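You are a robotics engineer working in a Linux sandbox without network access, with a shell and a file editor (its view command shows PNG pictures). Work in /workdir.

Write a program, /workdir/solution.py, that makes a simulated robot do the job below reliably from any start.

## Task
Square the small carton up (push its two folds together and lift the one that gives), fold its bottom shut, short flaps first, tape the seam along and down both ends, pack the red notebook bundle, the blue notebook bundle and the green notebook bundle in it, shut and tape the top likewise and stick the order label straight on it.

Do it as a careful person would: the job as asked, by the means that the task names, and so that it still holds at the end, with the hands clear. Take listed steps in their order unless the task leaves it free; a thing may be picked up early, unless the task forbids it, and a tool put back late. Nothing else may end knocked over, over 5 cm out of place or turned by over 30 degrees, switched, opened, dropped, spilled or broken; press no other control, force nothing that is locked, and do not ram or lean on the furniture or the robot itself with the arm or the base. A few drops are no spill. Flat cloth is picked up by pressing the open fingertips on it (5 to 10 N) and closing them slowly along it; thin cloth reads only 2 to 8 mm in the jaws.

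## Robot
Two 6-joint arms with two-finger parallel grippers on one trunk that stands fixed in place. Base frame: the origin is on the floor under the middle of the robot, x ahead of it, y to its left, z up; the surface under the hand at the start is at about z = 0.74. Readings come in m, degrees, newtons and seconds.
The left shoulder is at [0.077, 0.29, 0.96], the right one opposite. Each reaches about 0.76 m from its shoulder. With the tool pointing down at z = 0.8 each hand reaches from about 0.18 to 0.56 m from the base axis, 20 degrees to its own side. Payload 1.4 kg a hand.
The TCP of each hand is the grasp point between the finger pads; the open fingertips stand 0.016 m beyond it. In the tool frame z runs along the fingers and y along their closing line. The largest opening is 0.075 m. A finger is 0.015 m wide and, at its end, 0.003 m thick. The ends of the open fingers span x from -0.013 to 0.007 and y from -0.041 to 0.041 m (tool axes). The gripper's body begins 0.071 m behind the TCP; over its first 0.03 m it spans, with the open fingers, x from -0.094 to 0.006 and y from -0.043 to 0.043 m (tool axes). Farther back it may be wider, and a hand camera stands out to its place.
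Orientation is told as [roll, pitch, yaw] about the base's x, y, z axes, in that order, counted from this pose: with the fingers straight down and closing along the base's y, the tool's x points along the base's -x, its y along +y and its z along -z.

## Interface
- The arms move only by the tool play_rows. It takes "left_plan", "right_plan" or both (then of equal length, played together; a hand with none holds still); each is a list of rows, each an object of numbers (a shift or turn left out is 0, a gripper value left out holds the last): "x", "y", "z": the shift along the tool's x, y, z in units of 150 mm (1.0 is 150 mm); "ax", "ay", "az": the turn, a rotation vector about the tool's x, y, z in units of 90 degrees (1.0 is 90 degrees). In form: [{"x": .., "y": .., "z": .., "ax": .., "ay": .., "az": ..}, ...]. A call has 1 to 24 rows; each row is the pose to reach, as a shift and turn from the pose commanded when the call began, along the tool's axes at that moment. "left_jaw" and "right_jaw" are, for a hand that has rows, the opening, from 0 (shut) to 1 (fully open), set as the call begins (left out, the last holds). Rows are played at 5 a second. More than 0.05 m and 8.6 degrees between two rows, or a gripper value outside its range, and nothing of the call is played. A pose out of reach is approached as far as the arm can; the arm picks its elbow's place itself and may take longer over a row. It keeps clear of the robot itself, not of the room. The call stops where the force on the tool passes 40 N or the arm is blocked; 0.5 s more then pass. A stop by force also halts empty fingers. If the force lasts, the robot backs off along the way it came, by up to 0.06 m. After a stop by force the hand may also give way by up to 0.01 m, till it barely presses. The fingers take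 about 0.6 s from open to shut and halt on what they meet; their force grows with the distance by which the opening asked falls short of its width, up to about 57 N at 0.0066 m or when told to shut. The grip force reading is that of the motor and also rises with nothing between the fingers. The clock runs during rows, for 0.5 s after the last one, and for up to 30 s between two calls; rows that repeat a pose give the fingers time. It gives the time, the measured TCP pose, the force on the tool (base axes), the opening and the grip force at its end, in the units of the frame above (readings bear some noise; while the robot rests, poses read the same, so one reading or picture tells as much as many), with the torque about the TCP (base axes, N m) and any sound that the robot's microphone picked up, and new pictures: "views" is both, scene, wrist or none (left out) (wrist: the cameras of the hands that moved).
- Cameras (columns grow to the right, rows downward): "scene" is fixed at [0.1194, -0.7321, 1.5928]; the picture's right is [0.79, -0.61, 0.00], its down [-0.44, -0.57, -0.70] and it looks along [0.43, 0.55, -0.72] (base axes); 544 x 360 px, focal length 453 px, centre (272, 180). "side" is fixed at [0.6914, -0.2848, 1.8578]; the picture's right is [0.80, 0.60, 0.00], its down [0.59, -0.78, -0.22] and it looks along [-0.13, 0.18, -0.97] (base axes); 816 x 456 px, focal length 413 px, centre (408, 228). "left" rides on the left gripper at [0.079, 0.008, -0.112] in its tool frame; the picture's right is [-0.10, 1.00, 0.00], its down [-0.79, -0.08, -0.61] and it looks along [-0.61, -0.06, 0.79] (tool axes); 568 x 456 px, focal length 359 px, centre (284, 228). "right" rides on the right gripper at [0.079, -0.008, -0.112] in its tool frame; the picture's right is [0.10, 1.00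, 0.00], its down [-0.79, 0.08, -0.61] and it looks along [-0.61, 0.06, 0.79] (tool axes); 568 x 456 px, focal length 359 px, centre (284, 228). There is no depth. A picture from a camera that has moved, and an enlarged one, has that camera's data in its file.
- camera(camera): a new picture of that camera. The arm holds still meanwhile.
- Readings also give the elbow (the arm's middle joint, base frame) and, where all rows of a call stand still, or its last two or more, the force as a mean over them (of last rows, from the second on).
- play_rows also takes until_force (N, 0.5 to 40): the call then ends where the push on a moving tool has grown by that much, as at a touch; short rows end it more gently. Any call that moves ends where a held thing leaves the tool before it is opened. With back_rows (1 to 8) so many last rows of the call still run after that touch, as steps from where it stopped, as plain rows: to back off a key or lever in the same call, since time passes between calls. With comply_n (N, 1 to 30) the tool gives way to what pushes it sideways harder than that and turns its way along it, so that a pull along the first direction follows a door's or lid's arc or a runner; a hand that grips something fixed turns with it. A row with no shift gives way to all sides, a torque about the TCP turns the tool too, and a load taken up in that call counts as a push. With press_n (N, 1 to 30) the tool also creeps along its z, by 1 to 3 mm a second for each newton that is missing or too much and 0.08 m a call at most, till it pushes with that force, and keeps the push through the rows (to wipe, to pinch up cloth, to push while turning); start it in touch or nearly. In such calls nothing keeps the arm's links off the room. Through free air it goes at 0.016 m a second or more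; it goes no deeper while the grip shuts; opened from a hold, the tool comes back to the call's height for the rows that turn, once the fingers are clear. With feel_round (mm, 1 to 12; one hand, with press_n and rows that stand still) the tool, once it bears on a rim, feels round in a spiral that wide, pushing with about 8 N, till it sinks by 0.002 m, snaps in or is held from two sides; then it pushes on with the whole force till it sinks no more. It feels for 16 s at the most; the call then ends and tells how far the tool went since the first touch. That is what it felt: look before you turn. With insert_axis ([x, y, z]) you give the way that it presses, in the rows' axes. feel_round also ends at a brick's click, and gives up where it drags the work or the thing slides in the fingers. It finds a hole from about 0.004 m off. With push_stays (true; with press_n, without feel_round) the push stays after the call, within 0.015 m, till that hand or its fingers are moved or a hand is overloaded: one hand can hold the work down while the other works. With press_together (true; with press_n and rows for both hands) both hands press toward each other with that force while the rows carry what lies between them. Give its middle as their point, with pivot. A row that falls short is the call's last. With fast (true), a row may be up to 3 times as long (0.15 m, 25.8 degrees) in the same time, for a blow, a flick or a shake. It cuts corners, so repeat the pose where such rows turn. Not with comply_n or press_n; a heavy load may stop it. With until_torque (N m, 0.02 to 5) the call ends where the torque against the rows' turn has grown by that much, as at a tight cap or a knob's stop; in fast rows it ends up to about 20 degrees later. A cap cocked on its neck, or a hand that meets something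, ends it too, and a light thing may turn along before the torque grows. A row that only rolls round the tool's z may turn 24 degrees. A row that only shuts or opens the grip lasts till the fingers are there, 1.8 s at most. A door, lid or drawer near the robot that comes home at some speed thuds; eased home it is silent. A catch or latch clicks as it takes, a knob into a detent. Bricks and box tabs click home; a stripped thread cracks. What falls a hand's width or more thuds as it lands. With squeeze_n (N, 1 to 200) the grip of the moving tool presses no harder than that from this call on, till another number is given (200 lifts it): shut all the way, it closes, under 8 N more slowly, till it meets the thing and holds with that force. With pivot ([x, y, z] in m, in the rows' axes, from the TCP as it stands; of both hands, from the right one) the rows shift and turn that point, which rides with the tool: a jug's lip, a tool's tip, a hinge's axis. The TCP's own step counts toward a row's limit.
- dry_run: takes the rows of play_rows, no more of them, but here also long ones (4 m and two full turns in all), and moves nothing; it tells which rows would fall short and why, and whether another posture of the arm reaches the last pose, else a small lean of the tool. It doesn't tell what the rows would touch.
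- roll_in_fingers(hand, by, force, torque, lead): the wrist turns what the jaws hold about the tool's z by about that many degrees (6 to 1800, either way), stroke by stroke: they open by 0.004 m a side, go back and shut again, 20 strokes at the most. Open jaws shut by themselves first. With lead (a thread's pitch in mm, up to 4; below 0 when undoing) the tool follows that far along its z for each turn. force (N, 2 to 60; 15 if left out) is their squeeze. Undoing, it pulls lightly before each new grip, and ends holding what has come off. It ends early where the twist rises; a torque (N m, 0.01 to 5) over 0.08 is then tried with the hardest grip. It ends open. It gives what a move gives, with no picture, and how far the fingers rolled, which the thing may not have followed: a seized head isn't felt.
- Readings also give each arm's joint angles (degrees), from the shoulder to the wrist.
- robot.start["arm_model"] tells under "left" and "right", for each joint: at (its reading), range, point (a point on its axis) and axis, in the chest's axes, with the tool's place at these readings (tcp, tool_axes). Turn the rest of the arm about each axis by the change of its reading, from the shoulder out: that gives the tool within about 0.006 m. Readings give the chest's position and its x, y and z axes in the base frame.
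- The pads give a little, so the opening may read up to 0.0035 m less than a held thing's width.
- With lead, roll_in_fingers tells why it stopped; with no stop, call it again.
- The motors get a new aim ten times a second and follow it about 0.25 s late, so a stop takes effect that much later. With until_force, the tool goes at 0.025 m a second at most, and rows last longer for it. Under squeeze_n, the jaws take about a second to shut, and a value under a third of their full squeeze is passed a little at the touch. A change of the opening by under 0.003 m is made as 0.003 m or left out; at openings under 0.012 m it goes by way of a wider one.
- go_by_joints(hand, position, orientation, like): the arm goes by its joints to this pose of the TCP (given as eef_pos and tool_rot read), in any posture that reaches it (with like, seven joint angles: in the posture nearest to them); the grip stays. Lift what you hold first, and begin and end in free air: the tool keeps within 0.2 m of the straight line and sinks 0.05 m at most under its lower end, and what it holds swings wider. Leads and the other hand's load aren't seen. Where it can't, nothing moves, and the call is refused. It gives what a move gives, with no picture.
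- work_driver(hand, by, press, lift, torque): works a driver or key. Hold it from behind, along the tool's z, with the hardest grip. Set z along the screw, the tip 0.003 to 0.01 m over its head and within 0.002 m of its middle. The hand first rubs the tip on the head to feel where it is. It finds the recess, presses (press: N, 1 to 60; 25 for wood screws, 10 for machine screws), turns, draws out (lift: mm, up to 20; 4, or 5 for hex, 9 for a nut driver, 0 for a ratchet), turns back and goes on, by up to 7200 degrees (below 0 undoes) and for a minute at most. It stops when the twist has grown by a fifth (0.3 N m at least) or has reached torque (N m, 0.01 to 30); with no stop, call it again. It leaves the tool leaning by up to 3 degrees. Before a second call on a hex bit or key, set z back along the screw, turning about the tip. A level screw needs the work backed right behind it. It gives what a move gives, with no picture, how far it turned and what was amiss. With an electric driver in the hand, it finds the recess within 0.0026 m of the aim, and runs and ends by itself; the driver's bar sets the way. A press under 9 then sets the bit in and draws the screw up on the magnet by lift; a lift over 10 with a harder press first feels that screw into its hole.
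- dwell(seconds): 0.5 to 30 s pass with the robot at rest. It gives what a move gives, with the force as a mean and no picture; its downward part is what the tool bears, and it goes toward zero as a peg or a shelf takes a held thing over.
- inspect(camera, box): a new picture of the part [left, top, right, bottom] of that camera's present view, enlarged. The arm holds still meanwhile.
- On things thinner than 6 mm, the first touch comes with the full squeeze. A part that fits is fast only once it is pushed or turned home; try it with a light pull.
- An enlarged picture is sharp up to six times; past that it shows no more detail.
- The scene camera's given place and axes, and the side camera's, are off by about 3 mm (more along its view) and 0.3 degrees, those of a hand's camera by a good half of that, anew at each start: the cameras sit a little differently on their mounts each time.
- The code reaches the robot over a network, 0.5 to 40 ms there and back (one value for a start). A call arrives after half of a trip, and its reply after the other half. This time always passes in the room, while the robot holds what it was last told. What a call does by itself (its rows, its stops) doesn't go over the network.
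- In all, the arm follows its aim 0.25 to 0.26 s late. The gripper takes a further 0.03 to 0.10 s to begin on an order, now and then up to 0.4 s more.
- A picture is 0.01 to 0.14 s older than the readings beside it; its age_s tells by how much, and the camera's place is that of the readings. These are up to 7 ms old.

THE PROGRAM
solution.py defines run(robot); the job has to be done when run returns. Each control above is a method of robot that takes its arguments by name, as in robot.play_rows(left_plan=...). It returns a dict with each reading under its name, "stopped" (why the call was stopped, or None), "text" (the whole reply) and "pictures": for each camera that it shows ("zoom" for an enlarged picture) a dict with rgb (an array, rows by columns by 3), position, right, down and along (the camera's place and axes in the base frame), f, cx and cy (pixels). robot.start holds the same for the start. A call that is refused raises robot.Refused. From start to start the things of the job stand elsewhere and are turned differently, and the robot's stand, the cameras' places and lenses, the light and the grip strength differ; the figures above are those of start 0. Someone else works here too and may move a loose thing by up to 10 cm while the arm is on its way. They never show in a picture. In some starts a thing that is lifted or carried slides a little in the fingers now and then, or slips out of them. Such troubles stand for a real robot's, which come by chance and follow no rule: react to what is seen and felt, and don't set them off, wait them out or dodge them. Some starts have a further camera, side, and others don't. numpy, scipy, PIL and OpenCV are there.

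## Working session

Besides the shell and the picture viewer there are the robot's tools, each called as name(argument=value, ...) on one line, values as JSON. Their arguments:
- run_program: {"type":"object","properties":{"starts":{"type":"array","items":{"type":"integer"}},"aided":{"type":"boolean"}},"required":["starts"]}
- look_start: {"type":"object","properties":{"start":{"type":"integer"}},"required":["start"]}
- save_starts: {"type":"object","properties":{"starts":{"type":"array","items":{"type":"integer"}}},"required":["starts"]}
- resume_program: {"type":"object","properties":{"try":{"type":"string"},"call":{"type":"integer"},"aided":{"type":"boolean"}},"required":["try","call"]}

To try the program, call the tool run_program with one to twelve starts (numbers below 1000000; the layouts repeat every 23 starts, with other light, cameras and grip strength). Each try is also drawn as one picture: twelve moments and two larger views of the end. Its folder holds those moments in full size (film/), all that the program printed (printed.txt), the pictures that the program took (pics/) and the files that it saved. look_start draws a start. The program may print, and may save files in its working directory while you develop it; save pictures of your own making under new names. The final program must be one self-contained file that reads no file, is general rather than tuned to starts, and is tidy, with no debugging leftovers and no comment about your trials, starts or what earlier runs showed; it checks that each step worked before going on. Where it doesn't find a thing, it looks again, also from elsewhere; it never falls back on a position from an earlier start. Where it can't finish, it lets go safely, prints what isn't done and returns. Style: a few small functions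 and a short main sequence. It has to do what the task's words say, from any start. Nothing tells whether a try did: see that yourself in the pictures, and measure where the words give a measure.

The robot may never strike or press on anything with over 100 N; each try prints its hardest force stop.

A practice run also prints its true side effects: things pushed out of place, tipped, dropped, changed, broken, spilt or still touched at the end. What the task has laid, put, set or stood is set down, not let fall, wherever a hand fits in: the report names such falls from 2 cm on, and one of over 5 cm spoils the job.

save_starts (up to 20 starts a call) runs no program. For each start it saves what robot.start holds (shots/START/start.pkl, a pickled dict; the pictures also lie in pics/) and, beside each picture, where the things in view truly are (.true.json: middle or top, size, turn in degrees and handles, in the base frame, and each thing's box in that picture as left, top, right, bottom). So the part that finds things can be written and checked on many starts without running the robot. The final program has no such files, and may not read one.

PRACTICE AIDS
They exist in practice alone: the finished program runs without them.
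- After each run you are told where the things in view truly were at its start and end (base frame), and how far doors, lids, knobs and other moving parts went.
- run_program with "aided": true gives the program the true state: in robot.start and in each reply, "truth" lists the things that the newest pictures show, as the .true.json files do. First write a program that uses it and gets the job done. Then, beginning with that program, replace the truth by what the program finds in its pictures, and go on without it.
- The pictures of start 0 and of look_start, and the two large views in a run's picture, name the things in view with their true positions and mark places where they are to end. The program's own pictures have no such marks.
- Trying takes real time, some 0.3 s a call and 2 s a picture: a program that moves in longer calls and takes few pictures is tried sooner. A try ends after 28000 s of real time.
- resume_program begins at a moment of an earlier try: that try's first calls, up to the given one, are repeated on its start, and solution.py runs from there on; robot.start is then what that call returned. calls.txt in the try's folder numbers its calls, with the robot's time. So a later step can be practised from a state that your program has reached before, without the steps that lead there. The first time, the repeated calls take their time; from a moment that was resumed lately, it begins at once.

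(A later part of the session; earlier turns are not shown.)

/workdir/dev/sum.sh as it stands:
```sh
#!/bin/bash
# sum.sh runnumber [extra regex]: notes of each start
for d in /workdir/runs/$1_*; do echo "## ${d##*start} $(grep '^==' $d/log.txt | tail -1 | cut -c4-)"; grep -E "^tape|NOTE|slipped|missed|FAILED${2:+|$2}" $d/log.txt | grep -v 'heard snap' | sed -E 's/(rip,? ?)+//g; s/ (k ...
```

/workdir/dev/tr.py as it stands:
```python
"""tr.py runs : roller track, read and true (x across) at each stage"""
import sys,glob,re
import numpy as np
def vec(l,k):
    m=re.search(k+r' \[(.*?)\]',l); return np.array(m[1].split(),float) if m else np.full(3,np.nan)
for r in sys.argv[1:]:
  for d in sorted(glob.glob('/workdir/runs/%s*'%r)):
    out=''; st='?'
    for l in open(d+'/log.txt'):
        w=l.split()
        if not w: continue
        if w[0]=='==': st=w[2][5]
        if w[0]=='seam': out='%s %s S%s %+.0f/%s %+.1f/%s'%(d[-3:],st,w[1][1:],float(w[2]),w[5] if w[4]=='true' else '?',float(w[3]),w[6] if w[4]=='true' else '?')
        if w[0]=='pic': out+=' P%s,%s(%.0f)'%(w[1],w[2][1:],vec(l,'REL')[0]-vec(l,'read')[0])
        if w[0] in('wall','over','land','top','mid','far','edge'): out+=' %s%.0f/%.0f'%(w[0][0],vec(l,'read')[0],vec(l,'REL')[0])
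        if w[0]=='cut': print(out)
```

run_program(starts=[129,124,128,130,131,132,133,134], aided=true)

```text
start 129: the program ran to its end; ended at 1086 s after 710 calls; force stops 0; side effects: none; picture: runs/087_start129/film.png
truly, at the start (base frame, m): small carton middle [0.506, -0.133, 0.742], turned -69.0 degrees; notebook bundle middle [0.481, 0.057, 0.786], turned -80.0 degrees; small carton inside top [0.46, -0.15, 0.823], turned -69.0 degrees; notebook bundle middle [0.51, 0.155, 0.786], turned -96.0 degrees; notebook bundle middle [0.504, 0.302, 0.786], turned 67.0 degrees; order label middle [0.777, 0.134, 0.815], turned -112.0 degrees; small carton left bottom flap middle [0.409, -0.137, 0.748], turned to 0.0 degrees (shut 90.0, open 0.0); small carton front bottom flap middle [0.416, -0.167, 0.742], turned to 0.0 degrees (shut 90.0, open 0.0); small carton left wall middle [0.495, -0.104, 0.748], turned to 2.0 degrees (shut 90.0, open 0.0); small carton back bottom flap middle [0.473, -0.316, 0.751], turned to 0.0 degrees (shut 90.0, open 0.0); small carton left top flap middle [0.582, -0.072, 0.748], turned to 0.0 degrees (shut 90.0, open 0.0); small carton front top flap middle [0.596, -0.098, 0.742], turned to 0.0 degrees (shut 90.0, open 0.0); small carton back wall middle [0.563, -0.282, 0.751], turned to 178.0 degrees (shut 90.0, open 0.0)
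truly, at the end (base frame, m): small carton middle [0.543, -0.221, 0.797], turned -77.0 degrees; notebook bundle middle [0.484, -0.291, 0.793], turned -77.0 degrees; small carton inside top [0.463, -0.239, 0.748], turned -77.0 degrees; notebook bundle middle [0.461, -0.237, 0.79], turned -74.0 degrees; notebook bundle middle [0.449, -0.184, 0.793], turned 103.0 degrees; order label middle [0.504, -0.239, 0.855], turned -167.0 degrees; small carton right top flap middle [0.479, -0.31, 0.849], turned to 89.9 degrees (shut 90.0, open 0.0); small carton back top flap middle [0.424, -0.252, 0.853], turned to 90.1 degrees (shut 90.0, open 0.0); small carton right wall middle [0.489, -0.35, 0.797], turned to 88.4 degrees (shut 90.0, open 0.0); small carton back wall middle [0.384, -0.261, 0.797], turned to 91.6 degrees (shut 90.0, open 0.0); small carton front top flap middle [0.503, -0.23, 0.853], turned to 90.2 degrees (shut 90.0, open 0.0); small carton left top flap middle [0.449, -0.171, 0.849], turned to 89.9 degrees (shut 90.0, open 0.0); small carton back bottom flap middle [0.424, -0.252, 0.742], turned to 90.0 degrees (shut 90.0, open 0.0); small carton front bottom flap middle [0.503, -0.23, 0.742], turned to 90.0 degrees (shut 90.0, open 0.0); small carton left wall middle [0.439, -0.132, 0.797], turned to 88.4 degrees (shut 90.0, open 0.0); small carton left bottom flap middle [0.449, -0.171, 0.745], turned to 89.7 degrees (shut 90.0, open 0.0)
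truly, parts that move: small carton left bottom flap turns from 90 (shut) to 0 (open) degrees: 0 at the start, 0 to 120.4 on the way, 89.7 at the end; small carton front bottom flap turns from 90 (shut) to 0 (open) degrees: 0 at the start, 0 to 90.3 on the way, 90 at the end; small carton left wall turns from 90 (shut) to 0 (open) degrees: 2 at the start, 2 to 135 on the way, 88.4 at the end; small carton back bottom flap turns from 90 (shut) to 0 (open) degrees: 0 at the start, 0 to 90.3 on the way, 90 at the end; small carton left top flap turns from 90 (shut) to 0 (open) degrees: 0 at the start, -0.3 to 95.7 on the way, 89.9 at the end; small carton front top flap turns from 90 (shut) to 0 (open) degrees: 0 at the start, -2.2 to 90.3 on the way, 90.2 at the end; small carton back wall turns from 90 (shut) to 0 (open) degrees: 178 at the start, 45 to 178 on the way, 91.6 at the end; small carton back top flap turns from 90 (shut) to 0 (open) degrees: 0 at the start, -1.9 to 90.3 on the way, 90.1 at the end

start 124: the program ran to its end; ended at 1098 s after 730 calls; force stops 0; side effects: none; picture: runs/087_start124/film.png
truly, at the start (base frame, m): small carton middle [0.466, -0.25, 0.742], turned -96.0 degrees; notebook bundle middle [0.414, -0.061, 0.786], turned 62.0 degrees; small carton inside top [0.416, -0.245, 0.823], turned -96.0 degrees; notebook bundle middle [0.405, 0.032, 0.786], turned -90.0 degrees; notebook bundle middle [0.529, 0.142, 0.786], turned 141.0 degrees; order label middle [0.619, -0.046, 0.815], turned -78.0 degrees; small carton left bottom flap middle [0.377, -0.211, 0.748], turned to 0.0 degrees (shut 90.0, open 0.0); small carton front bottom flap middle [0.37, -0.241, 0.742], turned to 0.0 degrees (shut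 90.0, open 0.0); small carton back bottom flap middle [0.354, -0.4, 0.751], turned to 0.0 degrees (shut 90.0, open 0.0); small carton left wall middle [0.469, -0.22, 0.748], turned to 2.0 degrees (shut 90.0, open 0.0); small carton back wall middle [0.45, -0.409, 0.751], turned to 178.0 degrees (shut 90.0, open 0.0); small carton left top flap middle [0.561, -0.229, 0.748], turned to 0.0 degrees (shut 90.0, open 0.0); small carton front top flap middle [0.562, -0.259, 0.742], turned to 0.0 degrees (shut 90.0, open 0.0); small carton back top flap middle [0.546, -0.418, 0.751], turned to 0.0 degrees (shut 90.0, open 0.0); label feeder middle [0.644, -0.041, 0.777], turned -78.0 degrees
truly, at the end (base frame, m): small carton middle [0.49, -0.328, 0.797], turned -74.0 degrees; notebook bundle middle [0.429, -0.405, 0.793], turned 105.0 degrees; small carton inside top [0.411, -0.35, 0.748], turned -74.0 degrees; notebook bundle middle [0.41, -0.353, 0.79], turned -73.0 degrees; notebook bundle middle [0.395, -0.302, 0.793], turned 105.0 degrees; order label middle [0.444, -0.342, 0.855], turned -165.0 degrees; small carton back top flap middle [0.373, -0.365, 0.853], turned to 90.1 degrees (shut 90.0, open 0.0); small carton right top flap middle [0.43, -0.421, 0.849], turned to 89.9 degrees (shut 90.0, open 0.0); small carton front top flap middle [0.451, -0.339, 0.853], turned to 90.2 degrees (shut 90.0, open 0.0); small carton back wall middle [0.334, -0.376, 0.797], turned to 91.5 degrees (shut 90.0, open 0.0); small carton left top flap middle [0.394, -0.283, 0.849], turned to 89.9 degrees (shut 90.0, open 0.0); small carton right wall middle [0.442, -0.46, 0.797], turned to 88.5 degrees (shut 90.0, open 0.0); small carton back bottom flap middle [0.373, -0.365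, 0.742], turned to 90.0 degrees (shut 90.0, open 0.0); small carton left wall middle [0.381, -0.244, 0.797], turned to 88.5 degrees (shut 90.0, open 0.0); small carton front bottom flap middle [0.451, -0.339, 0.742], turned to 90.0 degrees (shut 90.0, open 0.0); small carton left bottom flap middle [0.394, -0.283, 0.745], turned to 89.7 degrees (shut 90.0, open 0.0)
truly, parts that move: small carton left bottom flap turns from 90 (shut) to 0 (open) degrees: 0 at the start, 0 to 114.9 on the way, 89.7 at the end; small carton front bottom flap turns from 90 (shut) to 0 (open) degrees: 0 at the start, 0 to 90.3 on the way, 90 at the end; small carton back bottom flap turns from 90 (shut) to 0 (open) degrees: 0 at the start, 0 to 90.3 on the way, 90 at the end; small carton left wall turns from 90 (shut) to 0 (open) degrees: 2 at the start, 2 to 135 on the way, 88.5 at the end; small carton back wall turns from 90 (shut) to 0 (open) degrees: 178 at the start, 45 to 178 on the way, 91.5 at the end; small carton left top flap turns from 90 (shut) to 0 (open) degrees: 0 at the start, -0.1 to 95.5 on the way, 89.9 at the end; small carton front top flap turns from 90 (shut) to 0 (open) degrees: 0 at the start, 0 to 90.3 on the way, 90.2 at the end; small carton back top flap turns from 90 (shut) to 0 (open) degrees: 0 at the start, -3.9 to 90.3 on the way, 90.1 at the end

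start 128: the program ran to its end; ended at 1113 s after 738 calls; force stops 0; side effects: none; picture: runs/087_start128/film.png
truly, at the start (base frame, m): notebook bundle middle [0.404, -0.04, 0.786], turned 101.0 degrees; small carton inside top [0.517, -0.233, 0.823], turned -118.0 degrees; notebook bundle middle [0.381, 0.168, 0.786], turned 29.0 degrees; notebook bundle middle [0.56, 0.165, 0.786], turned 116.0 degrees; order label middle [0.586, -0.006, 0.815], turned -63.0 degrees; small carton front bottom flap middle [0.476, -0.211, 0.742], turned to 0.0 degrees (shut 90.0, open 0.0); small carton left bottom flap middle [0.493, -0.186, 0.748], turned to 0.0 degrees (shut 90.0, open 0.0); small carton back bottom flap middle [0.401, -0.352, 0.751], turned to 0.0 degrees (shut 90.0, open 0.0); small carton right bottom flap middle [0.39, -0.381, 0.745], turned to -0.0 degrees (shut 90.0, open 0.0); small carton left wall middle [0.575, -0.229, 0.748], turned to 2.0 degrees (shut 90.0, open 0.0); small carton back wall middle [0.486, -0.397, 0.751], turned to 178.0 degrees (shut 90.0, open 0.0); small carton right wall middle [0.472, -0.424, 0.745], turned to 2.0 degrees (shut 90.0, open 0.0); label feeder middle [0.61, 0.005, 0.777], turned -63.0 degrees
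truly, at the end (base frame, m): small carton middle [0.492, -0.322, 0.797], turned -78.0 degrees; notebook bundle middle [0.423, -0.39, 0.793], turned 102.0 degrees; small carton inside top [0.412, -0.339, 0.748], turned -78.0 degrees; notebook bundle middle [0.41, -0.339, 0.79], turned 103.0 degrees; notebook bundle middle [0.397, -0.287, 0.793], turned 101.0 degrees; order label middle [0.452, -0.334, 0.855], turned -168.0 degrees; small carton back top flap middle [0.372, -0.352, 0.853], turned to 90.1 degrees (shut 90.0, open 0.0); small carton right top flap middle [0.426, -0.411, 0.849], turned to 89.9 degrees (shut 90.0, open 0.0); small carton front top flap middle [0.452, -0.331, 0.853], turned to 90.2 degrees (shut 90.0, open 0.0); small carton back wall middle [0.333, -0.361, 0.797], turned to 91.5 degrees (shut 90.0, open 0.0); small carton right wall middle [0.436, -0.451, 0.797], turned to 88.5 degrees (shut 90.0, open 0.0); small carton left top flap middle [0.398, -0.272, 0.849], turned to 89.9 degrees (shut 90.0, open 0.0); small carton back bottom flap middle [0.372, -0.352, 0.742], turned to 90.0 degrees (shut 90.0, open 0.0); small carton left wall middle [0.388, -0.232, 0.797], turned to 88.5 degrees (shut 90.0, open 0.0); parts bin middle [0.27, 0.54, 1.093], turned 0.0 degrees; small carton front bottom flap middle [0.452, -0.331, 0.742], turned to 90.0 degrees (shut 90.0, open 0.0)
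truly, parts that move: small carton front bottom flap turns from 90 (shut) to 0 (open) degrees: 0 at the start, 0 to 90.3 on the way, 90 at the end; small carton left bottom flap turns from 90 (shut) to 0 (open) degrees: 0 at the start, -0.7 to 115.4 on the way, 89.7 at the end; small carton back bottom flap turns from 90 (shut) to 0 (open) degrees: 0 at the start, 0 to 90.3 on the way, 90 at the end; small carton right bottom flap turns from 90 (shut) to 0 (open) degrees: -0 at the start, -0 to 115 on the way, 89.7 at the end; small carton left wall turns from 90 (shut) to 0 (open) degrees: 2 at the start, 2 to 135 on the way, 88.5 at the end; small carton back wall turns from 90 (shut) to 0 (open) degrees: 178 at the start, 45 to 178 on the way, 91.5 at the end; small carton right wall turns from 90 (shut) to 0 (open) degrees: 2 at the start, 2 to 135 on the way, 88.5 at the end; small carton back top flap turns from 90 (shut) to 0 (open) degrees: 0 at the start, -6.6 to 90.3 on the way, 90.1 at the end

start 130: the program ran to its end; ended at 1096 s after 727 calls; force stops 0; side effects: none; picture: runs/087_start130/film.png
truly, at the start (base frame, m): small carton middle [0.435, -0.195, 0.742], turned -90.0 degrees; notebook bundle middle [0.399, -0.031, 0.786], turned 77.0 degrees; small carton inside top [0.385, -0.195, 0.823], turned -90.0 degrees; notebook bundle middle [0.405, 0.082, 0.786], turned -90.0 degrees; notebook bundle middle [0.377, 0.184, 0.786], turned 104.0 degrees; order label middle [0.59, 0.05, 0.815], turned -90.0 degrees; small carton left bottom flap middle [0.343, -0.165, 0.748], turned to 0.0 degrees (shut 90.0, open 0.0); small carton front bottom flap middle [0.339, -0.195, 0.742], turned to 0.0 degrees (shut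 90.0, open 0.0); small carton left wall middle [0.435, -0.165, 0.748], turned to 2.0 degrees (shut 90.0, open 0.0); small carton back bottom flap middle [0.339, -0.355, 0.751], turned to 0.0 degrees (shut 90.0, open 0.0); small carton back wall middle [0.435, -0.355, 0.751], turned to 178.0 degrees (shut 90.0, open 0.0); small carton right bottom flap middle [0.342, -0.385, 0.745], turned to -0.0 degrees (shut 90.0, open 0.0); small carton right wall middle [0.435, -0.385, 0.745], turned to 2.0 degrees (shut 90.0, open 0.0); small carton left top flap middle [0.527, -0.165, 0.748], turned to 0.0 degrees (shut 90.0, open 0.0); small carton front top flap middle [0.531, -0.195, 0.742], turned to 0.0 degrees (shut 90.0, open 0.0); small carton back top flap middle [0.531, -0.355, 0.751], turned to 0.0 degrees (shut 90.0, open 0.0)
truly, at the end (base frame, m): small carton middle [0.491, -0.219, 0.797], turned -78.0 degrees; notebook bundle middle [0.419, -0.291, 0.793], turned 100.0 degrees; small carton inside top [0.411, -0.236, 0.748], turned -78.0 degrees; notebook bundle middle [0.405, -0.24, 0.79], turned -76.0 degrees; notebook bundle middle [0.393, -0.187, 0.793], turned 102.0 degrees; order label middle [0.445, -0.227, 0.855], turned -168.0 degrees; small carton right top flap middle [0.425, -0.308, 0.849], turned to 89.7 degrees (shut 90.0, open 0.0); small carton back top flap middle [0.371, -0.249, 0.853], turned to 90.0 degrees (shut 90.0, open 0.0); small carton right wall middle [0.435, -0.347, 0.797], turned to 88.4 degrees (shut 90.0, open 0.0); small carton back wall middle [0.332, -0.258, 0.797], turned to 91.6 degrees (shut 90.0, open 0.0); small carton front top flap middle [0.451, -0.227, 0.853], turned to 90.0 degrees (shut 90.0, open 0.0); small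 carton left top flap middle [0.397, -0.168, 0.849], turned to 89.7 degrees (shut 90.0, open 0.0); small carton back bottom flap middle [0.371, -0.249, 0.742], turned to 90.0 degrees (shut 90.0, open 0.0); red tape gun middle [0.464, -0.612, 0.769], turned 10.0 degrees; parts bin middle [0.22, 0.59, 1.093], turned 0.0 degrees; small carton front bottom flap middle [0.451, -0.227, 0.742], turned to 90.0 degrees (shut 90.0, open 0.0)
truly, parts that move: small carton left bottom flap turns from 90 (shut) to 0 (open) degrees: 0 at the start, 0 to 115.6 on the way, 89.7 at the end; small carton front bottom flap turns from 90 (shut) to 0 (open) degrees: 0 at the start, 0 to 90.3 on the way, 90 at the end; small carton left wall turns from 90 (shut) to 0 (open) degrees: 2 at the start, 2 to 135 on the way, 88.4 at the end; small carton back bottom flap turns from 90 (shut) to 0 (open) degrees: 0 at the start, 0 to 90.3 on the way, 90 at the end; small carton back wall turns from 90 (shut) to 0 (open) degrees: 178 at the start, 45 to 178 on the way, 91.6 at the end; small carton right bottom flap turns from 90 (shut) to 0 (open) degrees: -0 at the start, -0.6 to 114.3 on the way, 89.7 at the end; small carton right wall turns from 90 (shut) to 0 (open) degrees: 2 at the start, 2 to 135 on the way, 88.4 at the end; small carton left top flap turns from 90 (shut) to 0 (open) degrees: 0 at the start, 0 to 95.5 on the way, 89.7 at the end

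start 131: the program ran to its end; ended at 1091 s after 749 calls; force stops 0; side effects: order label is still touched; picture: runs/087_start131/film.png
truly, at the start (base frame, m): notebook bundle middle [0.428, 0.045, 0.786], turned -137.0 degrees; small carton inside top [0.458, -0.169, 0.823], turned -122.0 degrees; notebook bundle middle [0.328, 0.266, 0.786], turned 31.0 degrees; notebook bundle middle [0.54, 0.195, 0.786], turned -73.0 degrees; order label middle [0.587, 0.069, 0.815], turned -84.0 degrees; small carton back bottom flap middle [0.334, -0.28, 0.751], turned to 0.0 degrees (shut 90.0, open 0.0); small carton front bottom flap middle [0.419, -0.144, 0.742], turned to 0.0 degrees (shut 90.0, open 0.0); small carton left bottom flap middle [0.438, -0.121, 0.748], turned to 0.0 degrees (shut 90.0, open 0.0); small carton right bottom flap middle [0.321, -0.307, 0.745], turned to -0.0 degrees (shut 90.0, open 0.0); small carton back wall middle [0.416, -0.331, 0.751], turned to 178.0 degrees (shut 90.0, open 0.0); small carton left wall middle [0.516, -0.17, 0.748], turned to 2.0 degrees (shut 90.0, open 0.0); small carton right wall middle [0.4, -0.356, 0.745], turned to 2.0 degrees (shut 90.0, open 0.0); label feeder middle [0.613, 0.072, 0.777], turned -84.0 degrees
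truly, at the end (base frame, m): small carton middle [0.491, -0.23, 0.797], turned -79.0 degrees; notebook bundle middle [0.416, -0.3, 0.793], turned -78.0 degrees; small carton inside top [0.41, -0.246, 0.748], turned -79.0 degrees; notebook bundle middle [0.407, -0.247, 0.79], turned 104.0 degrees; notebook bundle middle [0.394, -0.195, 0.793], turned -79.0 degrees; order label middle [0.301, -0.027, 1.056], turned -67.0 degrees; small carton left top flap middle [0.398, -0.178, 0.849], turned to 89.9 degrees (shut 90.0, open 0.0); small carton right top flap middle [0.423, -0.318, 0.849], turned to 89.9 degrees (shut 90.0, open 0.0); small carton left wall middle [0.389, -0.139, 0.797], turned to 88.4 degrees (shut 90.0, open 0.0); small carton back top flap middle [0.371, -0.258, 0.853], turned to 90.1 degrees (shut 90.0, open 0.0); small carton front top flap middle [0.451, -0.238, 0.853], turned to 90.2 degrees (shut 90.0, open 0.0); small carton right wall middle [0.432, -0.358, 0.797], turned to 88.4 degrees (shut 90.0, open 0.0); small carton back wall middle [0.331, -0.266, 0.797], turned to 91.6 degrees (shut 90.0, open 0.0); label feeder middle [0.471, 0.01, 0.777], turned -49.0 degrees; red tape gun middle [0.353, -0.632, 0.769], turned 18.0 degrees; small carton left bottom flap middle [0.398, -0.178, 0.745], turned to 89.7 degrees (shut 90.0, open 0.0)
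truly, parts that move: small carton back bottom flap turns from 90 (shut) to 0 (open) degrees: 0 at the start, 0 to 90.3 on the way, 90 at the end; small carton front bottom flap turns from 90 (shut) to 0 (open) degrees: 0 at the start, 0 to 90.3 on the way, 90 at the end; small carton left bottom flap turns from 90 (shut) to 0 (open) degrees: 0 at the start, 0 to 114.9 on the way, 89.7 at the end; small carton right bottom flap turns from 90 (shut) to 0 (open) degrees: -0 at the start, -0.1 to 117.3 on the way, 89.7 at the end; small carton back wall turns from 90 (shut) to 0 (open) degrees: 178 at the start, 45 to 178 on the way, 91.6 at the end; small carton left wall turns from 90 (shut) to 0 (open) degrees: 2 at the start, 2 to 135 on the way, 88.4 at the end; small carton right wall turns from 90 (shut) to 0 (open) degrees: 2 at the start, 2 to 135 on the way, 88.4 at the end; small carton back top flap turns from 90 (shut) to 0 (open) degrees: 0 at the start, -3.4 to 90.3 on the way, 90.1 at the end
FAILED Failed('the order label is not straight on the carton') ['steps', 'label_carton'] 1760

start 132: the program ran to its end; ended at 1374 s after 884 calls; force stops 0; side effects: none; picture: runs/087_start132/film.png
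truly, at the start (base frame, m): small carton middle [0.524, -0.185, 0.742], turned -90.0 degrees; notebook bundle middle [0.514, -0.004, 0.786], turned 71.0 degrees; small carton inside top [0.475, -0.185, 0.823], turned -90.0 degrees; notebook bundle middle [0.384, 0.102, 0.786], turned -72.0 degrees; notebook bundle middle [0.603, 0.188, 0.786], turned -73.0 degrees; order label middle [0.666, 0.021, 0.815], turned -73.0 degrees; small carton left bottom flap middle [0.432, -0.154, 0.748], turned to 0.0 degrees (shut 90.0, open 0.0); small carton front bottom flap middle [0.428, -0.185, 0.742], turned to 0.0 degrees (shut 90.0, open 0.0); small carton left wall middle [0.524, -0.155, 0.748], turned to 2.0 degrees (shut 90.0, open 0.0); small carton back bottom flap middle [0.428, -0.344, 0.751], turned to 0.0 degrees (shut 90.0, open 0.0); small carton right bottom flap middle [0.431, -0.375, 0.745], turned to -0.0 degrees (shut 90.0, open 0.0); small carton back wall middle [0.524, -0.345, 0.751], turned to 178.0 degrees (shut 90.0, open 0.0); small carton left top flap middle [0.617, -0.155, 0.748], turned to 0.0 degrees (shut 90.0, open 0.0); small carton right wall middle [0.524, -0.375, 0.745], turned to 2.0 degrees (shut 90.0, open 0.0); small carton front top flap middle [0.62, -0.185, 0.742], turned to 0.0 degrees (shut 90.0, open 0.0); small carton back top flap middle [0.62, -0.345, 0.751], turned to 0.0 degrees (shut 90.0, open 0.0)
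truly, at the end (base frame, m): small carton middle [0.5, -0.268, 0.797], turned -80.0 degrees; notebook bundle middle [0.431, -0.339, 0.793], turned 100.0 degrees; small carton inside top [0.419, -0.282, 0.748], turned -80.0 degrees; notebook bundle middle [0.41, -0.283, 0.79], turned -76.0 degrees; notebook bundle middle [0.401, -0.228, 0.793], turned -79.0 degrees; order label middle [0.502, -0.234, 0.853], turned -104.0 degrees; small carton left top flap middle [0.408, -0.214, 0.849], turned to 89.9 degrees (shut 90.0, open 0.0); small carton right top flap middle [0.431, -0.354, 0.849], turned to 89.9 degrees (shut 90.0, open 0.0); small carton left wall middle [0.399, -0.174, 0.797], turned to 88.5 degrees (shut 90.0, open 0.0); small carton back top flap middle [0.38, -0.294, 0.853], turned to 90.1 degrees (shut 90.0, open 0.0); small carton front top flap middle [0.46, -0.275, 0.853], turned to 90.2 degrees (shut 90.0, open 0.0); small carton right wall middle [0.44, -0.394, 0.797], turned to 88.5 degrees (shut 90.0, open 0.0); small carton back wall middle [0.339, -0.301, 0.797], turned to 91.5 degrees (shut 90.0, open 0.0); red tape gun middle [0.36, -0.651, 0.769], turned 17.0 degrees; small carton left bottom flap middle [0.408, -0.214, 0.745], turned to 89.7 degrees (shut 90.0, open 0.0); label feeder middle [0.554, -0.051, 0.777], turned -53.0 degrees
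truly, parts that move: small carton left bottom flap turns from 90 (shut) to 0 (open) degrees: 0 at the start, -0.5 to 114.8 on the way, 89.7 at the end; small carton front bottom flap turns from 90 (shut) to 0 (open) degrees: 0 at the start, -0.1 to 90.3 on the way, 90 at the end; small carton left wall turns from 90 (shut) to 0 (open) degrees: 2 at the start, 2 to 135 on the way, 88.5 at the end; small carton back bottom flap turns from 90 (shut) to 0 (open) degrees: 0 at the start, 0 to 90.3 on the way, 90 at the end; small carton right bottom flap turns from 90 (shut) to 0 (open) degrees: -0 at the start, -0.4 to 114.8 on the way, 89.7 at the end; small carton back wall turns from 90 (shut) to 0 (open) degrees: 178 at the start, 45 to 178 on the way, 91.5 at the end; small carton left top flap turns from 90 (shut) to 0 (open) degrees: 0 at the start, -0.4 to 95.9 on the way, 89.9 at the end; small carton right wall turns from 90 (shut) to 0 (open) degrees: 2 at the start, 2 to 135 on the way, 88.5 at the end
FAILED Failed('the order label is not straight on the carton') ['steps', 'label_carton'] 1760

start 133: the program ran to its end; ended at 1084 s after 716 calls; force stops 0; side effects: none; picture: runs/087_start133/film.png
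truly, at the start (base frame, m): small carton middle [0.37, -0.079, 0.742], turned -97.0 degrees; notebook bundle middle [0.525, 0.337, 0.786], turned -83.0 degrees; small carton inside top [0.32, -0.073, 0.823], turned -97.0 degrees; notebook bundle middle [0.405, 0.162, 0.786], turned -46.0 degrees; notebook bundle middle [0.361, 0.326, 0.786], turned -76.0 degrees; order label middle [0.625, 0.206, 0.815], turned -98.0 degrees; small carton left bottom flap middle [0.281, -0.038, 0.748], turned to 0.0 degrees (shut 90.0, open 0.0); small carton front bottom flap middle [0.274, -0.068, 0.742], turned to 0.0 degrees (shut 90.0, open 0.0); small carton left wall middle [0.373, -0.049, 0.748], turned to 2.0 degrees (shut 90.0, open 0.0); small carton back bottom flap middle [0.255, -0.227, 0.751], turned to 0.0 degrees (shut 90.0, open 0.0); small carton left top flap middle [0.465, -0.06, 0.748], turned to 0.0 degrees (shut 90.0, open 0.0); small carton front top flap middle [0.465, -0.09, 0.742], turned to 0.0 degrees (shut 90.0, open 0.0); small carton back wall middle [0.351, -0.238, 0.751], turned to 178.0 degrees (shut 90.0, open 0.0); small carton right bottom flap middle [0.256, -0.257, 0.745], turned to -0.0 degrees (shut 90.0, open 0.0); small carton right wall middle [0.347, -0.268, 0.745], turned to 2.0 degrees (shut 90.0, open 0.0); small carton back top flap middle [0.447, -0.249, 0.751], turned to 0.0 degrees (shut 90.0, open 0.0)
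truly, at the end (base frame, m): small carton middle [0.492, -0.218, 0.797], turned -77.0 degrees; notebook bundle middle [0.42, -0.288, 0.793], turned -78.0 degrees; small carton inside top [0.413, -0.237, 0.748], turned -77.0 degrees; notebook bundle middle [0.407, -0.236, 0.79], turned -75.0 degrees; notebook bundle middle [0.397, -0.186, 0.793], turned -79.0 degrees; order label middle [0.445, -0.23, 0.855], turned -168.0 degrees; small carton right top flap middle [0.429, -0.309, 0.849], turned to 89.9 degrees (shut 90.0, open 0.0); small carton back top flap middle [0.374, -0.251, 0.853], turned to 90.2 degrees (shut 90.0, open 0.0); small carton right wall middle [0.439, -0.348, 0.797], turned to 88.5 degrees (shut 90.0, open 0.0); small carton back wall middle [0.334, -0.26, 0.797], turned to 91.5 degrees (shut 90.0, open 0.0); small carton front top flap middle [0.453, -0.228, 0.853], turned to 90.2 degrees (shut 90.0, open 0.0); small carton left top flap middle [0.398, -0.17, 0.849], turned to 89.9 degrees (shut 90.0, open 0.0); red tape gun middle [0.52, -0.411, 0.769], turned 12.0 degrees; small carton back bottom flap middle [0.374, -0.251, 0.742], turned to 90.0 degrees (shut 90.0, open 0.0); small carton front bottom flap middle [0.453, -0.228, 0.742], turned to 90.0 degrees (shut 90.0, open 0.0); small carton left wall middle [0.387, -0.13, 0.797], turned to 88.5 degrees (shut 90.0, open 0.0)
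truly, parts that move: small carton left bottom flap turns from 90 (shut) to 0 (open) degrees: 0 at the start, 0 to 113.9 on the way, 89.7 at the end; small carton front bottom flap turns from 90 (shut) to 0 (open) degrees: 0 at the start, 0 to 90.3 on the way, 90 at the end; small carton left wall turns from 90 (shut) to 0 (open) degrees: 2 at the start, 2 to 135 on the way, 88.5 at the end; small carton back bottom flap turns from 90 (shut) to 0 (open) degrees: 0 at the start, 0 to 90.3 on the way, 90 at the end; small carton left top flap turns from 90 (shut) to 0 (open) degrees: 0 at the start, -0.9 to 95.5 on the way, 89.9 at the end; small carton front top flap turns from 90 (shut) to 0 (open) degrees: 0 at the start, -0.1 to 90.3 on the way, 90.2 at the end; small carton back wall turns from 90 (shut) to 0 (open) degrees: 178 at the start, 45 to 178 on the way, 91.5 at the end; small carton right bottom flap turns from 90 (shut) to 0 (open) degrees: -0 at the start, -0 to 116.4 on the way, 89.7 at the end

start 134: the program ran to its end; ended at 1085 s after 715 calls; force stops 0; side effects: none; picture: runs/087_start134/film.png
truly, at the start (base frame, m): notebook bundle middle [0.347, 0.089, 0.786], turned -71.0 degrees; small carton inside top [0.452, -0.051, 0.823], turned -90.0 degrees; notebook bundle middle [0.343, 0.173, 0.786], turned -87.0 degrees; notebook bundle middle [0.404, 0.319, 0.786], turned -28.0 degrees; order label middle [0.575, 0.16, 0.815], turned -84.0 degrees; small carton left bottom flap middle [0.409, -0.021, 0.748], turned to 0.0 degrees (shut 90.0, open 0.0); small carton front bottom flap middle [0.406, -0.051, 0.742], turned to 0.0 degrees (shut 90.0, open 0.0); small carton back bottom flap middle [0.407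, -0.211, 0.751], turned to 0.0 degrees (shut 90.0, open 0.0); small carton right bottom flap middle [0.411, -0.241, 0.745], turned to -0.0 degrees (shut 90.0, open 0.0); small carton left wall middle [0.502, -0.021, 0.748], turned to 2.0 degrees (shut 90.0, open 0.0); small carton back wall middle [0.503, -0.211, 0.751], turned to 178.0 degrees (shut 90.0, open 0.0); label feeder middle [0.601, 0.163, 0.777], turned -84.0 degrees; small carton right wall middle [0.503, -0.241, 0.745], turned to 2.0 degrees (shut 90.0, open 0.0); small carton left top flap middle [0.594, -0.02, 0.748], turned to 0.0 degrees (shut 90.0, open 0.0); small carton front top flap middle [0.598, -0.05, 0.742], turned to 0.0 degrees (shut 90.0, open 0.0); small carton back top flap middle [0.599, -0.21, 0.751], turned to 0.0 degrees (shut 90.0, open 0.0)
truly, at the end (base frame, m): small carton middle [0.493, -0.224, 0.797], turned -78.0 degrees; notebook bundle middle [0.416, -0.294, 0.793], turned -80.0 degrees; small carton inside top [0.413, -0.241, 0.748], turned -78.0 degrees; notebook bundle middle [0.405, -0.24, 0.79], turned -80.0 degrees; notebook bundle middle [0.394, -0.188, 0.793], turned -81.0 degrees; order label middle [0.448, -0.234, 0.855], turned -169.0 degrees; small carton right top flap middle [0.426, -0.313, 0.849], turned to 89.9 degrees (shut 90.0, open 0.0); small carton back top flap middle [0.373, -0.254, 0.853], turned to 90.2 degrees (shut 90.0, open 0.0); small carton right wall middle [0.436, -0.353, 0.797], turned to 88.2 degrees (shut 90.0, open 0.0); small carton back wall middle [0.334, -0.262, 0.797], turned to 91.8 degrees (shut 90.0, open 0.0); small carton front top flap middle [0.453, -0.233, 0.853], turned to 90.2 degrees (shut 90.0, open 0.0); red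 tape gun middle [0.458, -0.456, 0.769], turned 21.0 degrees; small carton left top flap middle [0.4, -0.173, 0.849], turned to 89.9 degrees (shut 90.0, open 0.0); small carton back bottom flap middle [0.373, -0.254, 0.742], turned to 90.0 degrees (shut 90.0, open 0.0); small carton front bottom flap middle [0.453, -0.233, 0.742], turned to 90.0 degrees (shut 90.0, open 0.0); label feeder middle [0.601, 0.163, 0.777], turned -84.0 degrees
truly, parts that move: small carton left bottom flap turns from 90 (shut) to 0 (open) degrees: 0 at the start, -0.2 to 115.6 on the way, 89.7 at the end; small carton front bottom flap turns from 90 (shut) to 0 (open) degrees: 0 at the start, 0 to 90.3 on the way, 90 at the end; small carton back bottom flap turns from 90 (shut) to 0 (open) degrees: 0 at the start, 0 to 90.3 on the way, 90 at the end; small carton right bottom flap turns from 90 (shut) to 0 (open) degrees: -0 at the start, -0 to 118.1 on the way, 89.7 at the end; small carton left wall turns from 90 (shut) to 0 (open) degrees: 2 at the start, 2 to 135 on the way, 88.2 at the end; small carton back wall turns from 90 (shut) to 0 (open) degrees: 178 at the start, 45 to 178 on the way, 91.8 at the end; small carton right wall turns from 90 (shut) to 0 (open) degrees: 2 at the start, 2 to 135 on the way, 88.2 at the end; small carton left top flap turns from 90 (shut) to 0 (open) degrees: 0 at the start, 0 to 95.6 on the way, 89.9 at the end
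```

```bash
cd /workdir && dev/sum.sh 087; python3 dev/tr.py 087 | sort -k2,2 -s; python3 dev/fl.py 087
```

```text
## 124 11 put_gun_back 1066
tape [33 33 32 31 30 30 29 29 28 31 32 40 39 40 16 15 14] 
 NOTE 873 heard snap, snap,
tape [34 34 35 33 32 32 31 32 30 31 31 18 17 17 30 27 24] 
## 128 11 put_gun_back 1078
tape [38 37 36 37 33 35 36 33 31 35 38 38 35 37 16 14 11] 
 NOTE 884 heard snap,
tape [34 35 33 32 33 34 33 33 31 33 33 22 23 22 20 14 12] ktf=90 ftf=90
## 129 11 put_gun_back 1050
tape [41 25 27 29 28 28 29 26 24 24 36 32 31 31 16 14 15] snap
tape [32 33 34 33 32 33 32 35 34 29 32 18 14 13 33 31 33] snap ktf=90 ftf=90
## 130 11 put_gun_back 1063
tape [35 35 35 34 34 33 32 33 33 35 35 41 43 44 26 23 21] 
tape [30 31 31 32 33 34 35 36 36 36 36 30 28 28 32 29 27] ktf=90 ftf=90
## 131 10 label_carton 1003
 NOTE 122 right hand out of reach, row 9 (row 9: the arm would meet the robot's body; short by 0.006 m and 0.0 degrees)
 NOTE 123 right hand out of reach, row 1 (row 1: the arm would meet the robot's body; short by 0.009 m and 5.0 degrees)
 NOTE 124 right hand out of reach, row 1 (row 1: the arm would meet the robot's body; short by 0.009 m and 5.0 degrees)
 NOTE 124 right hand out of reach, row 1 (row 1: the arm would meet the robot's body; short by 0.008 m and 5.0 degrees)
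 NOTE 125 right hand out of reach, row 1 (row 1: the arm would meet the robot's body; short by 0.009 m and 5.0 degrees)
 NOTE 126 right hand out of reach, row 1 (row 1: the arm would meet the robot's body; short by 0.009 m and 5.0 degrees)
 NOTE 126 right hand out of reach, row 1 (row 1: the arm would meet the robot's body; short by 0.009 m and 5.0 degrees)
 NOTE 127 right hand out of reach, row 1 (row 1: the arm would meet the robot's body; short by 0.009 m and 5.0 degrees)
 NOTE 128 right hand out of reach, row 1 (row 1: the arm would meet the robot's body; short by 0.009 m and 5.0 degrees)
 NOTE 129 right hand out of reach, row 1 (row 1: the arm would meet the robot's body; short by 0.01 m and 5.0 degrees)
 NOTE 129 right hand out of reach, row 1 (row 1: the arm would meet the robot's body; short by 0.009 m and 5.0 degrees)
 NOTE 130 right hand out of reach, row 1 (row 1: the arm would meet the robot's body; short by 0.01 m and 5.0 degrees)
 NOTE 131 right hand out of reach, row 1 (row 1: the arm would meet the robot's body; short by 0.009 m and 5.0 degrees)
 NOTE 132 right hand out of reach, row 1 (row 1: the arm would meet the robot's body; short by 0.009 m and 5.0 degrees)
 NOTE 132 right hand out of reach, row 1 (row 1: the arm would meet the robot's body; short by 0.008 m and 5.0 degrees)
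 NOTE 133 right hand out of reach, row 1 (row 1: the arm would meet the robot's body; short by 0.009 m and 5.0 degrees)
 NOTE 134 right hand out of reach, row 1 (row 1: the arm would meet the robot's body; short by 0.008 m and 5.0 degrees)
 NOTE 134 right hand out of reach, row 1 (row 1: the arm would meet the robot's body; short by 0.009 m and 5.0 degrees)
 NOTE 135 right hand out of reach, row 1 (row 1: the arm would meet the robot's body; short by 0.009 m and 5.0 degrees)
 NOTE 136 right hand out of reach, row 1 (row 1: the arm would meet the robot's body; short by 0.01 m and 5.0 degrees)
 NOTE 137 right hand out of reach, row 1 (row 1: the arm would meet the robot's body; short by 0.01 m and 5.0 degrees)
 NOTE 138 right hand out of reach, row 1 (row 1: the arm would meet the robot's body; short by 0.01 m and 5.0 degrees)
 NOTE 138 right hand out of reach, row 1 (row 1: the arm would meet the robot's body; short by 0.009 m and 5.0 degrees)
 NOTE 139 right hand out of reach, row 1 (row 1: the arm would meet the robot's body; short by 0.009 m and 5.0 degrees)
 NOTE 140 right hand out of reach, row 1 (row 1: the arm would meet the robot's body; short by 0.009 m and 5.0 degrees)
 NOTE 140 right hand out of reach, row 1 (row 1: the arm would meet the robot's body; short by 0.009 m and 5.0 degrees)
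 NOTE 141 right hand out of reach, row 1 (row 1: the arm would meet the robot's body; short by 0.008 m and 5.0 degrees)
 NOTE 142 right hand out of reach, row 1 (row 1: the arm would meet the robot's body; short by 0.009 m and 5.0 degrees)
 NOTE 143 right hand out of reach, row 1 (row 1: the arm would meet the robot's body; short by 0.01 m and 5.0 degrees)
 NOTE 143 right hand out of reach, row 1 (row 1: the arm would meet the robot's body; short by 0.008 m and 5.0 degrees)
 NOTE 144 right hand out of reach, row 1 (row 1: the arm would meet the robot's body; short by 0.009 m and 5.0 degrees)
 NOTE 145 right hand out of reach, row 1 (row 1: the arm would meet the robot's body; short by 0.009 m and 5.0 degrees)
 NOTE 146 right hand out of reach, row 1 (row 1: the arm would meet the robot's body; short by 0.009 m and 5.0 degrees)
 NOTE 146 right hand out of reach, row 1 (row 1: the arm would meet the robot's body; short by 0.01 m and 5.0 degrees)
 NOTE 147 right hand out of reach, row 1 (row 1: the arm would meet the robot's body; short by 0.01 m and 5.0 degrees)
 NOTE 148 right hand out of reach, row 1 (row 1: the arm would meet the robot's body; short by 0.008 m and 5.0 degrees)
 NOTE 148 right hand out of reach, row 1 (row 1: the arm would meet the robot's body; short by 0.009 m and 5.0 degrees)
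 NOTE 149 right hand out of reach, row 1 (row 1: the arm would meet the robot's body; short by 0.009 m and 5.0 degrees)
 NOTE 150 right hand out of reach, row 1 (row 1: the arm would meet the robot's body; short by 0.009 m and 5.0 degrees)
 NOTE 151 right hand out of reach, row 1 (row 1: the arm would meet the robot's body; short by 0.009 m and 5.0 degrees)
 NOTE 151 right hand out of reach, row 1 (row 1: the arm would meet the robot's body; short by 0.01 m and 5.0 degrees)
 NOTE 152 right hand out of reach, row 1 (row 1: the arm would meet the robot's body; short by 0.008 m and 5.0 degrees)
 NOTE 153 right hand out of reach, row 1 (row 1: the arm would meet the robot's body; short by 0.01 m and 5.0 degrees)
 NOTE 154 right hand out of reach, row 1 (row 1: the arm would meet the robot's body; short by 0.008 m and 5.0 degrees)
 NOTE 154 right hand out of reach, row 1 (row 1: the arm would meet the robot's body; short by 0.01 m and 5.0 degrees)
 NOTE 155 right hand out of reach, row 1 (row 1: the arm would meet the robot's body; short by 0.01 m and 5.0 degrees)
 NOTE 156 right hand out of reach, row 1 (row 1: the arm would meet the robot's body; short by 0.008 m and 5.0 degrees)
 NOTE 157 right hand out of reach, row 1 (row 1: the arm would meet the robot's body; short by 0.009 m and 5.0 degrees)
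 NOTE 157 right hand out of reach, row 1 (row 1: the arm would meet the robot's body; short by 0.01 m and 5.0 degrees)
 NOTE 158 right hand out of reach, row 1 (row 1: the arm would meet the robot's body; short by 0.01 m and 5.0 degrees)
 NOTE 159 right hand out of reach, row 1 (row 1: the arm would meet the robot's body; short by 0.009 m and 5.0 degrees)
 NOTE 160 right hand out of reach, row 1 (row 1: the arm would meet the robot's body; short by 0.01 m and 5.0 degrees)
 NOTE 160 right hand out of reach, row 1 (row 1: the arm would meet the robot's body; short by 0.01 m and 5.0 degrees)
 NOTE 161 right hand out of reach, row 1 (row 1: the arm would meet the robot's body; short by 0.008 m and 5.0 degrees)
 NOTE 162 right hand out of reach, row 1 (row 1: the arm would meet the robot's body; short by 0.01 m and 5.0 degrees)
 NOTE 162 right hand out of reach, row 1 (row 1: the arm would meet the robot's body; short by 0.01 m and 5.0 degrees)
 NOTE 163 right hand out of reach, row 1 (row 1: the arm would meet the robot's body; short by 0.008 m and 5.0 degrees)
 NOTE 164 right hand out of reach, row 1 (row 1: the arm would meet the robot's body; short by 0.009 m and 5.0 degrees)
 NOTE 165 right hand out of reach, row 1 (row 1: the arm would meet the robot's body; short by 0.009 m and 5.0 degrees)
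 NOTE 166 right hand out of reach, row 1 (row 1: the arm would meet the robot's body; short by 0.009 m and 5.0 degrees) stopped in row 2 (left hand): the arm was blocked 
 NOTE 166 stopped in row 2 (left h the arm was blocked (hand on something outside); the commanded pose is now the measured one stopped in row 2 (left hand): the arm was b
tape [30 29 30 30 29 29 28 28 29 31 34 37 36 38 20 19 20] 
tape [30 29 31 30 29 31 30 30 30 31 31 23 22 22 22 20 16] snap ktf=90 ftf=90
FAILED Failed('the order label is not straight on the carton') ['steps', 'label_carton'] 1760
## 132 10 label_carton 1286
tape [41 35 33 38 38 37 37 36 37 38 37 47 48 49 23 13 13] 
tape [43 0 0 0 0 0 40 39 40 39 41 43 42 43 0 0 0] ktf=90 ftf=90
 NOTE 1154 heard snap,
tape [45 43 43 40 40 40 40 41 41 41 41 46 42 44 31 27 23] snap ktf=90 ftf=90
FAILED Failed('the order label is not straight on the carton') ['steps', 'label_carton'] 1760
## 133 11 put_gun_back 1053
 NOTE 391 left hand out of reach, row 8 (row 8: the arm can't take that pose from this posture; short by 0.01 m and 1.0 degrees)
tape [36 34 35 33 33 32 34 34 34 37 37 40 35 39 25 20 21] 
tape [36 33 35 33 34 33 33 32 34 35 36 34 31 32 43 40 34] snap ktf=90 ftf=90
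## 134 11 put_gun_back 1053
tape [40 36 34 33 31 31 30 32 35 37 37 37 35 36 17 18 21] 
 NOTE 756 stopped in row 4 (right the held thing left the tool; the commanded pose is now the measured one stopped in row 4 (right hand): the held thing left the tool; th
 NOTE 863 heard snap,
tape [40 39 38 36 35 33 31 30 31 34 35 31 30 29 27 24 20] snap ktf=90 ftf=90
124 b S.96 +5/-2 +0.5/0.5 P8,.48(9) w-0/2 w-2/-1 w2/3 o-0/2 l-4/-5 t-3/-3 m-6/-8 m-2/-6 m-1/-5 m1/-2 m0/-3 e1/-1 w-10/-8 w-1/-0 w1/3 w1/3
128 b S.99 +0/-0 +0.6/0.9 P4,.46(2) w3/-2 w0/-5 w0/-5 o-2/-2 l-0/-3 t0/-2 m1/-3 m-3/-5 m-3/-4 m-3/-2 m-0/-1 e-1/2 w-11/-6 w-3/2 w-1/2 w-1/3
129 b S.96 +4/1 +0.7/1.4 P-6,.46(-2) w-4/-0 w-5/-1 w-3/1 o-1/3 l-2/5 t-1/3 m-1/1 m-0/2 m-0/-0 m-2/-1 m-2/1 e0/4 w-13/-3 w-2/8 w0/11 w1/12
130 b S.98 +3/6 -0.1/-0.0 P4,.68(5) w0/-1 w-0/-0 w-1/-2 o-1/-2 l-2/-4 t1/-0 m-0/-1 m-1/-0 m1/1 m2/3 m1/2 e2/4 w-7/-5 w1/3 w1/4 w0/3
131 b S.98 -1/-1 +0.1/0.1 P-1,.63(0) w-0/-3 w-3/-4 w-3/-4 o-1/-0 l-8/-6 t-3/-3 m-2/-1 m-1/-0 m-2/-0 m-2/0 m0/2 e4/6 w-5/1 w2/8 w2/8 w2/8
132 b S.99 +5/-2 +1.3/1.1 P1,.59(1) w-2/-0 w-2/-2 w-1/-1 o-3/-2 l-3/-5 t-1/-3 m-2/-4 m-1/-4 m-2/-5 m-2/-4 m-0/-4 e-2/-4 w-15/-14 w-2/-2 w0/1 w1/1
133 b S.97 -1/3 +0.3/0.4 P-4,.53(-3) w-2/-3 w-3/-3 w-3/-4 o-0/-0 l-3/-1 t-1/-2 m-2/-4 m-2/-3 m-1/-1 m-1/-3 m-2/-3 e1/0 w-8/-3 w-2/2 w-1/5 w0/5
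134 b S.00 -1/-1 +0.1/0.4 P-2,.57(-1) w1/-1 w-2/-3 w-1/-2 o-1/-0 l-10/-10 t-7/-7 m-7/-9 m-6/-8 m-3/-5 m3/3 m4/4 e2/4 w-11/-6 w2/6 w4/10 w4/9
124 t S.98 +3/-2 +0.7/1.0 P5,.55(7) w3/5 w0/2 w-0/1 o-2/0 l-2/-2 t2/1 m3/2 m1/1 m-2/-3 m2/1 m1/1 e2/2 w-9/-7 w-2/-1 w-2/1 w-1/2
128 t S.99 -1/-1 -0.6/0.5 P27,.46(21) w4/-2 w1/-5 w1/-5 o-2/-5 l-0/-6 t0/-4 m0/nan m-1/nan m-2/nan m0/nan m-2/nan e1/nan w-9/nan w-3/nan w-0/nan w1/nan
129 t S.98 +2/2 -0.6/0.5 P-5,.58(-3) w-1/1 w-3/-2 w-2/-1 o1/2 l1/3 t3/3 m4/3 m2/1 m1/1 m1/0 m-1/0 e6/7 w-2/0 w1/4 w2/4 w1/4
130 t S.98 +1/6 +0.0/0.0 P13,.56(11) w7/5 w4/3 w0/-2 o-1/1 l-8/-10 t-5/-7 m-7/-6 m-4/-5 m1/2 m4/5 m-41/-41 e4/6 w-12/-12 w3/1 w4/4 w3/3
131 t S.98 -1/1 +0.2/0.6 P0,.62(-1) w-1/-3 w-2/-3 w-2/-3 o-4/-3 l2/2 t2/3 m1/3 m0/3 m-0/2 m0/5 m-3/1 e6/10 w-1/5 w-2/5 w-0/6 w0/5
132 t S.99 +2/-1 +0.9/1.6 P34,.35(37) w-0/2 w-2/2 w-8/-5 o0/1 l-16/-15 t-15/-14 m-15/-14 m-11/-10 m-1/-1 m5/4 m-22/-21 e-1/0 w-22/-21 w-42/-43 w-27/-30 w-14/-16
132 t S.30 +7/0 -1.0/0.0 P1,.53(-5) w3/-2 w0/-6 w0/-5 o-1/-8 l-4/-13 t-3/-10 m-1/-10 m-0/-10 m-1/-11 m-2/-12 m-2/-13 e-2/-10 w-10/-18 w-2/-11 w1/-9 w0/-9
133 t S.97 -1/3 -0.4/-0.5 P-8,.63(-5) w2/5 w-0/2 w-0/2 o-1/2 l-3/1 t4/6 m3/5 m1/2 m-2/-1 m-2/-1 m-2/0 e2/4 w-3/-1 w-1/0 w-1/0 w0/2
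134 t S.99 -2/-2 -0.1/0.1 P-8,.56(-6) w-0/2 w-1/1 w-1/1 o1/3 l-7/-4 t-5/-4 m-3/-1 m-3/-1 m-0/1 m4/6 m3/6 e3/7 w-7/-3 w0/5 w-0/5 w1/7
087_start124 b | t 51/96/98 (-9,3,-1) | o 53/85 (-8,-2,-1) e5,2,4 | f 90 (4,-5,-3) e5,-2,0 | s 90 (4,-5,-3) | 50/52
087_start124 t | t 52/92/94 (1,0,0) | o 54/88 (1,-1,0) e2,4,1 | f 90 (3,-2,-1) e4,3,1 | s 90 (3,-2,-1) | 50/52
087_start128 b | t 52/96/96 (-10,0,-1) | o 55/86 (-4,-3,-2) e0,0,2 | f 90 (3,-4,-3) e2,-2,1 | s 90 (3,-4,-3) | 50/52
087_start128 t | t 53/93/92 (-1,0,1) | o 55/88 (-1,0,0) e-1,1,-2 | f 90 (10,-3,-2) e7,-5,1 | s 90 (10,-3,-2) | 50/52
087_start129 b | t 51/95/96 (-2,2,0) | o 55/86 (0,-2,-1) e6,2,-2 | f 90 (11,-5,-3) e7,-4,6 | s 90 (11,-6,-3) | 51/52
087_start129 t | t 53/93/95 (0,0,0) | o 56/88 (0,0,0) e6,1,-2 | f 90 (2,-1,0) e2,2,8 | s 90 (2,-1,0) | 50/52
087_start130 b | t 52/94/97 (-7,1,0) | o 56/86 (-2,-4,-1) e1,1,0 | f 90 (3,-3,-2) e7,-7,-3 | s 90 (3,-3,-2) | 50/52
087_start130 t | t 53/95/91 (-2,0,1) | o 56/88 (-2,-1,0) e4,1,-1 | f 90 (4,-3,-1) e1,1,1 | s 90 (4,-3,-1) | 50/52
087_start131 b | t 51/97/97 (-8,-2,-4) | o 54/87 (-16,-4,-2) e9,3,3 | f 90 (-2,-4,-5) e-3,-1,0 | s 90 (-2,-4,-5) | 50/52
087_start131 t | t 53/95/88 (0,0,0) | o 57/88 (-1,-1,0) e3,5,-2 | f 90 (6,-4,-2) e2,-5,1 | s 90 (6,-4,-2) | 50/52
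087_start132 b | t 51/96/96 (-10,1,-3) | o 54/85 (-10,0,-2) e3,1,5 | f 90 (8,-6,-5) e6,-1,1 | s 90 (8,-6,-6) | 50/52
087_start132 t | t 52/94/93 (0,0,0) | o 55/88 (0,0,0) e6,2,8 | f 90 (2,0,-1) e3,3,3 | s 90 (2,0,-1) | 50/52
087_start133 b | t 51/93/97 (-12,-1,2) | o 54/85 (-20,0,3) e2,-1,5 | f 90 (5,-6,-1) e11,-2,2 | s 90 (5,-7,-1) | 50/52
087_start133 t | t 53/94/88 (-2,0,0) | o 55/88 (-2,-1,-1) e5,-3,-2 | f 90 (2,-2,-2) e0,-2,6 | s 90 (2,-2,-2) | 50/52
087_start134 b | t 52/95/96 (-5,-1,1) | o 55/86 (-11,2,2) e1,0,2 | f 90 (16,-5,-3) e15,-6,1 | s 90 (14,-6,-3) | 51/52
087_start134 t | t 51/94/95 (-8,0,-1) | o 55/88 (-8,0,-1) e-5,2,-7 | f 90 (-4,-5,-2) e-5,0,2 | s 90 (-4,-5,-2) | 50/52
```

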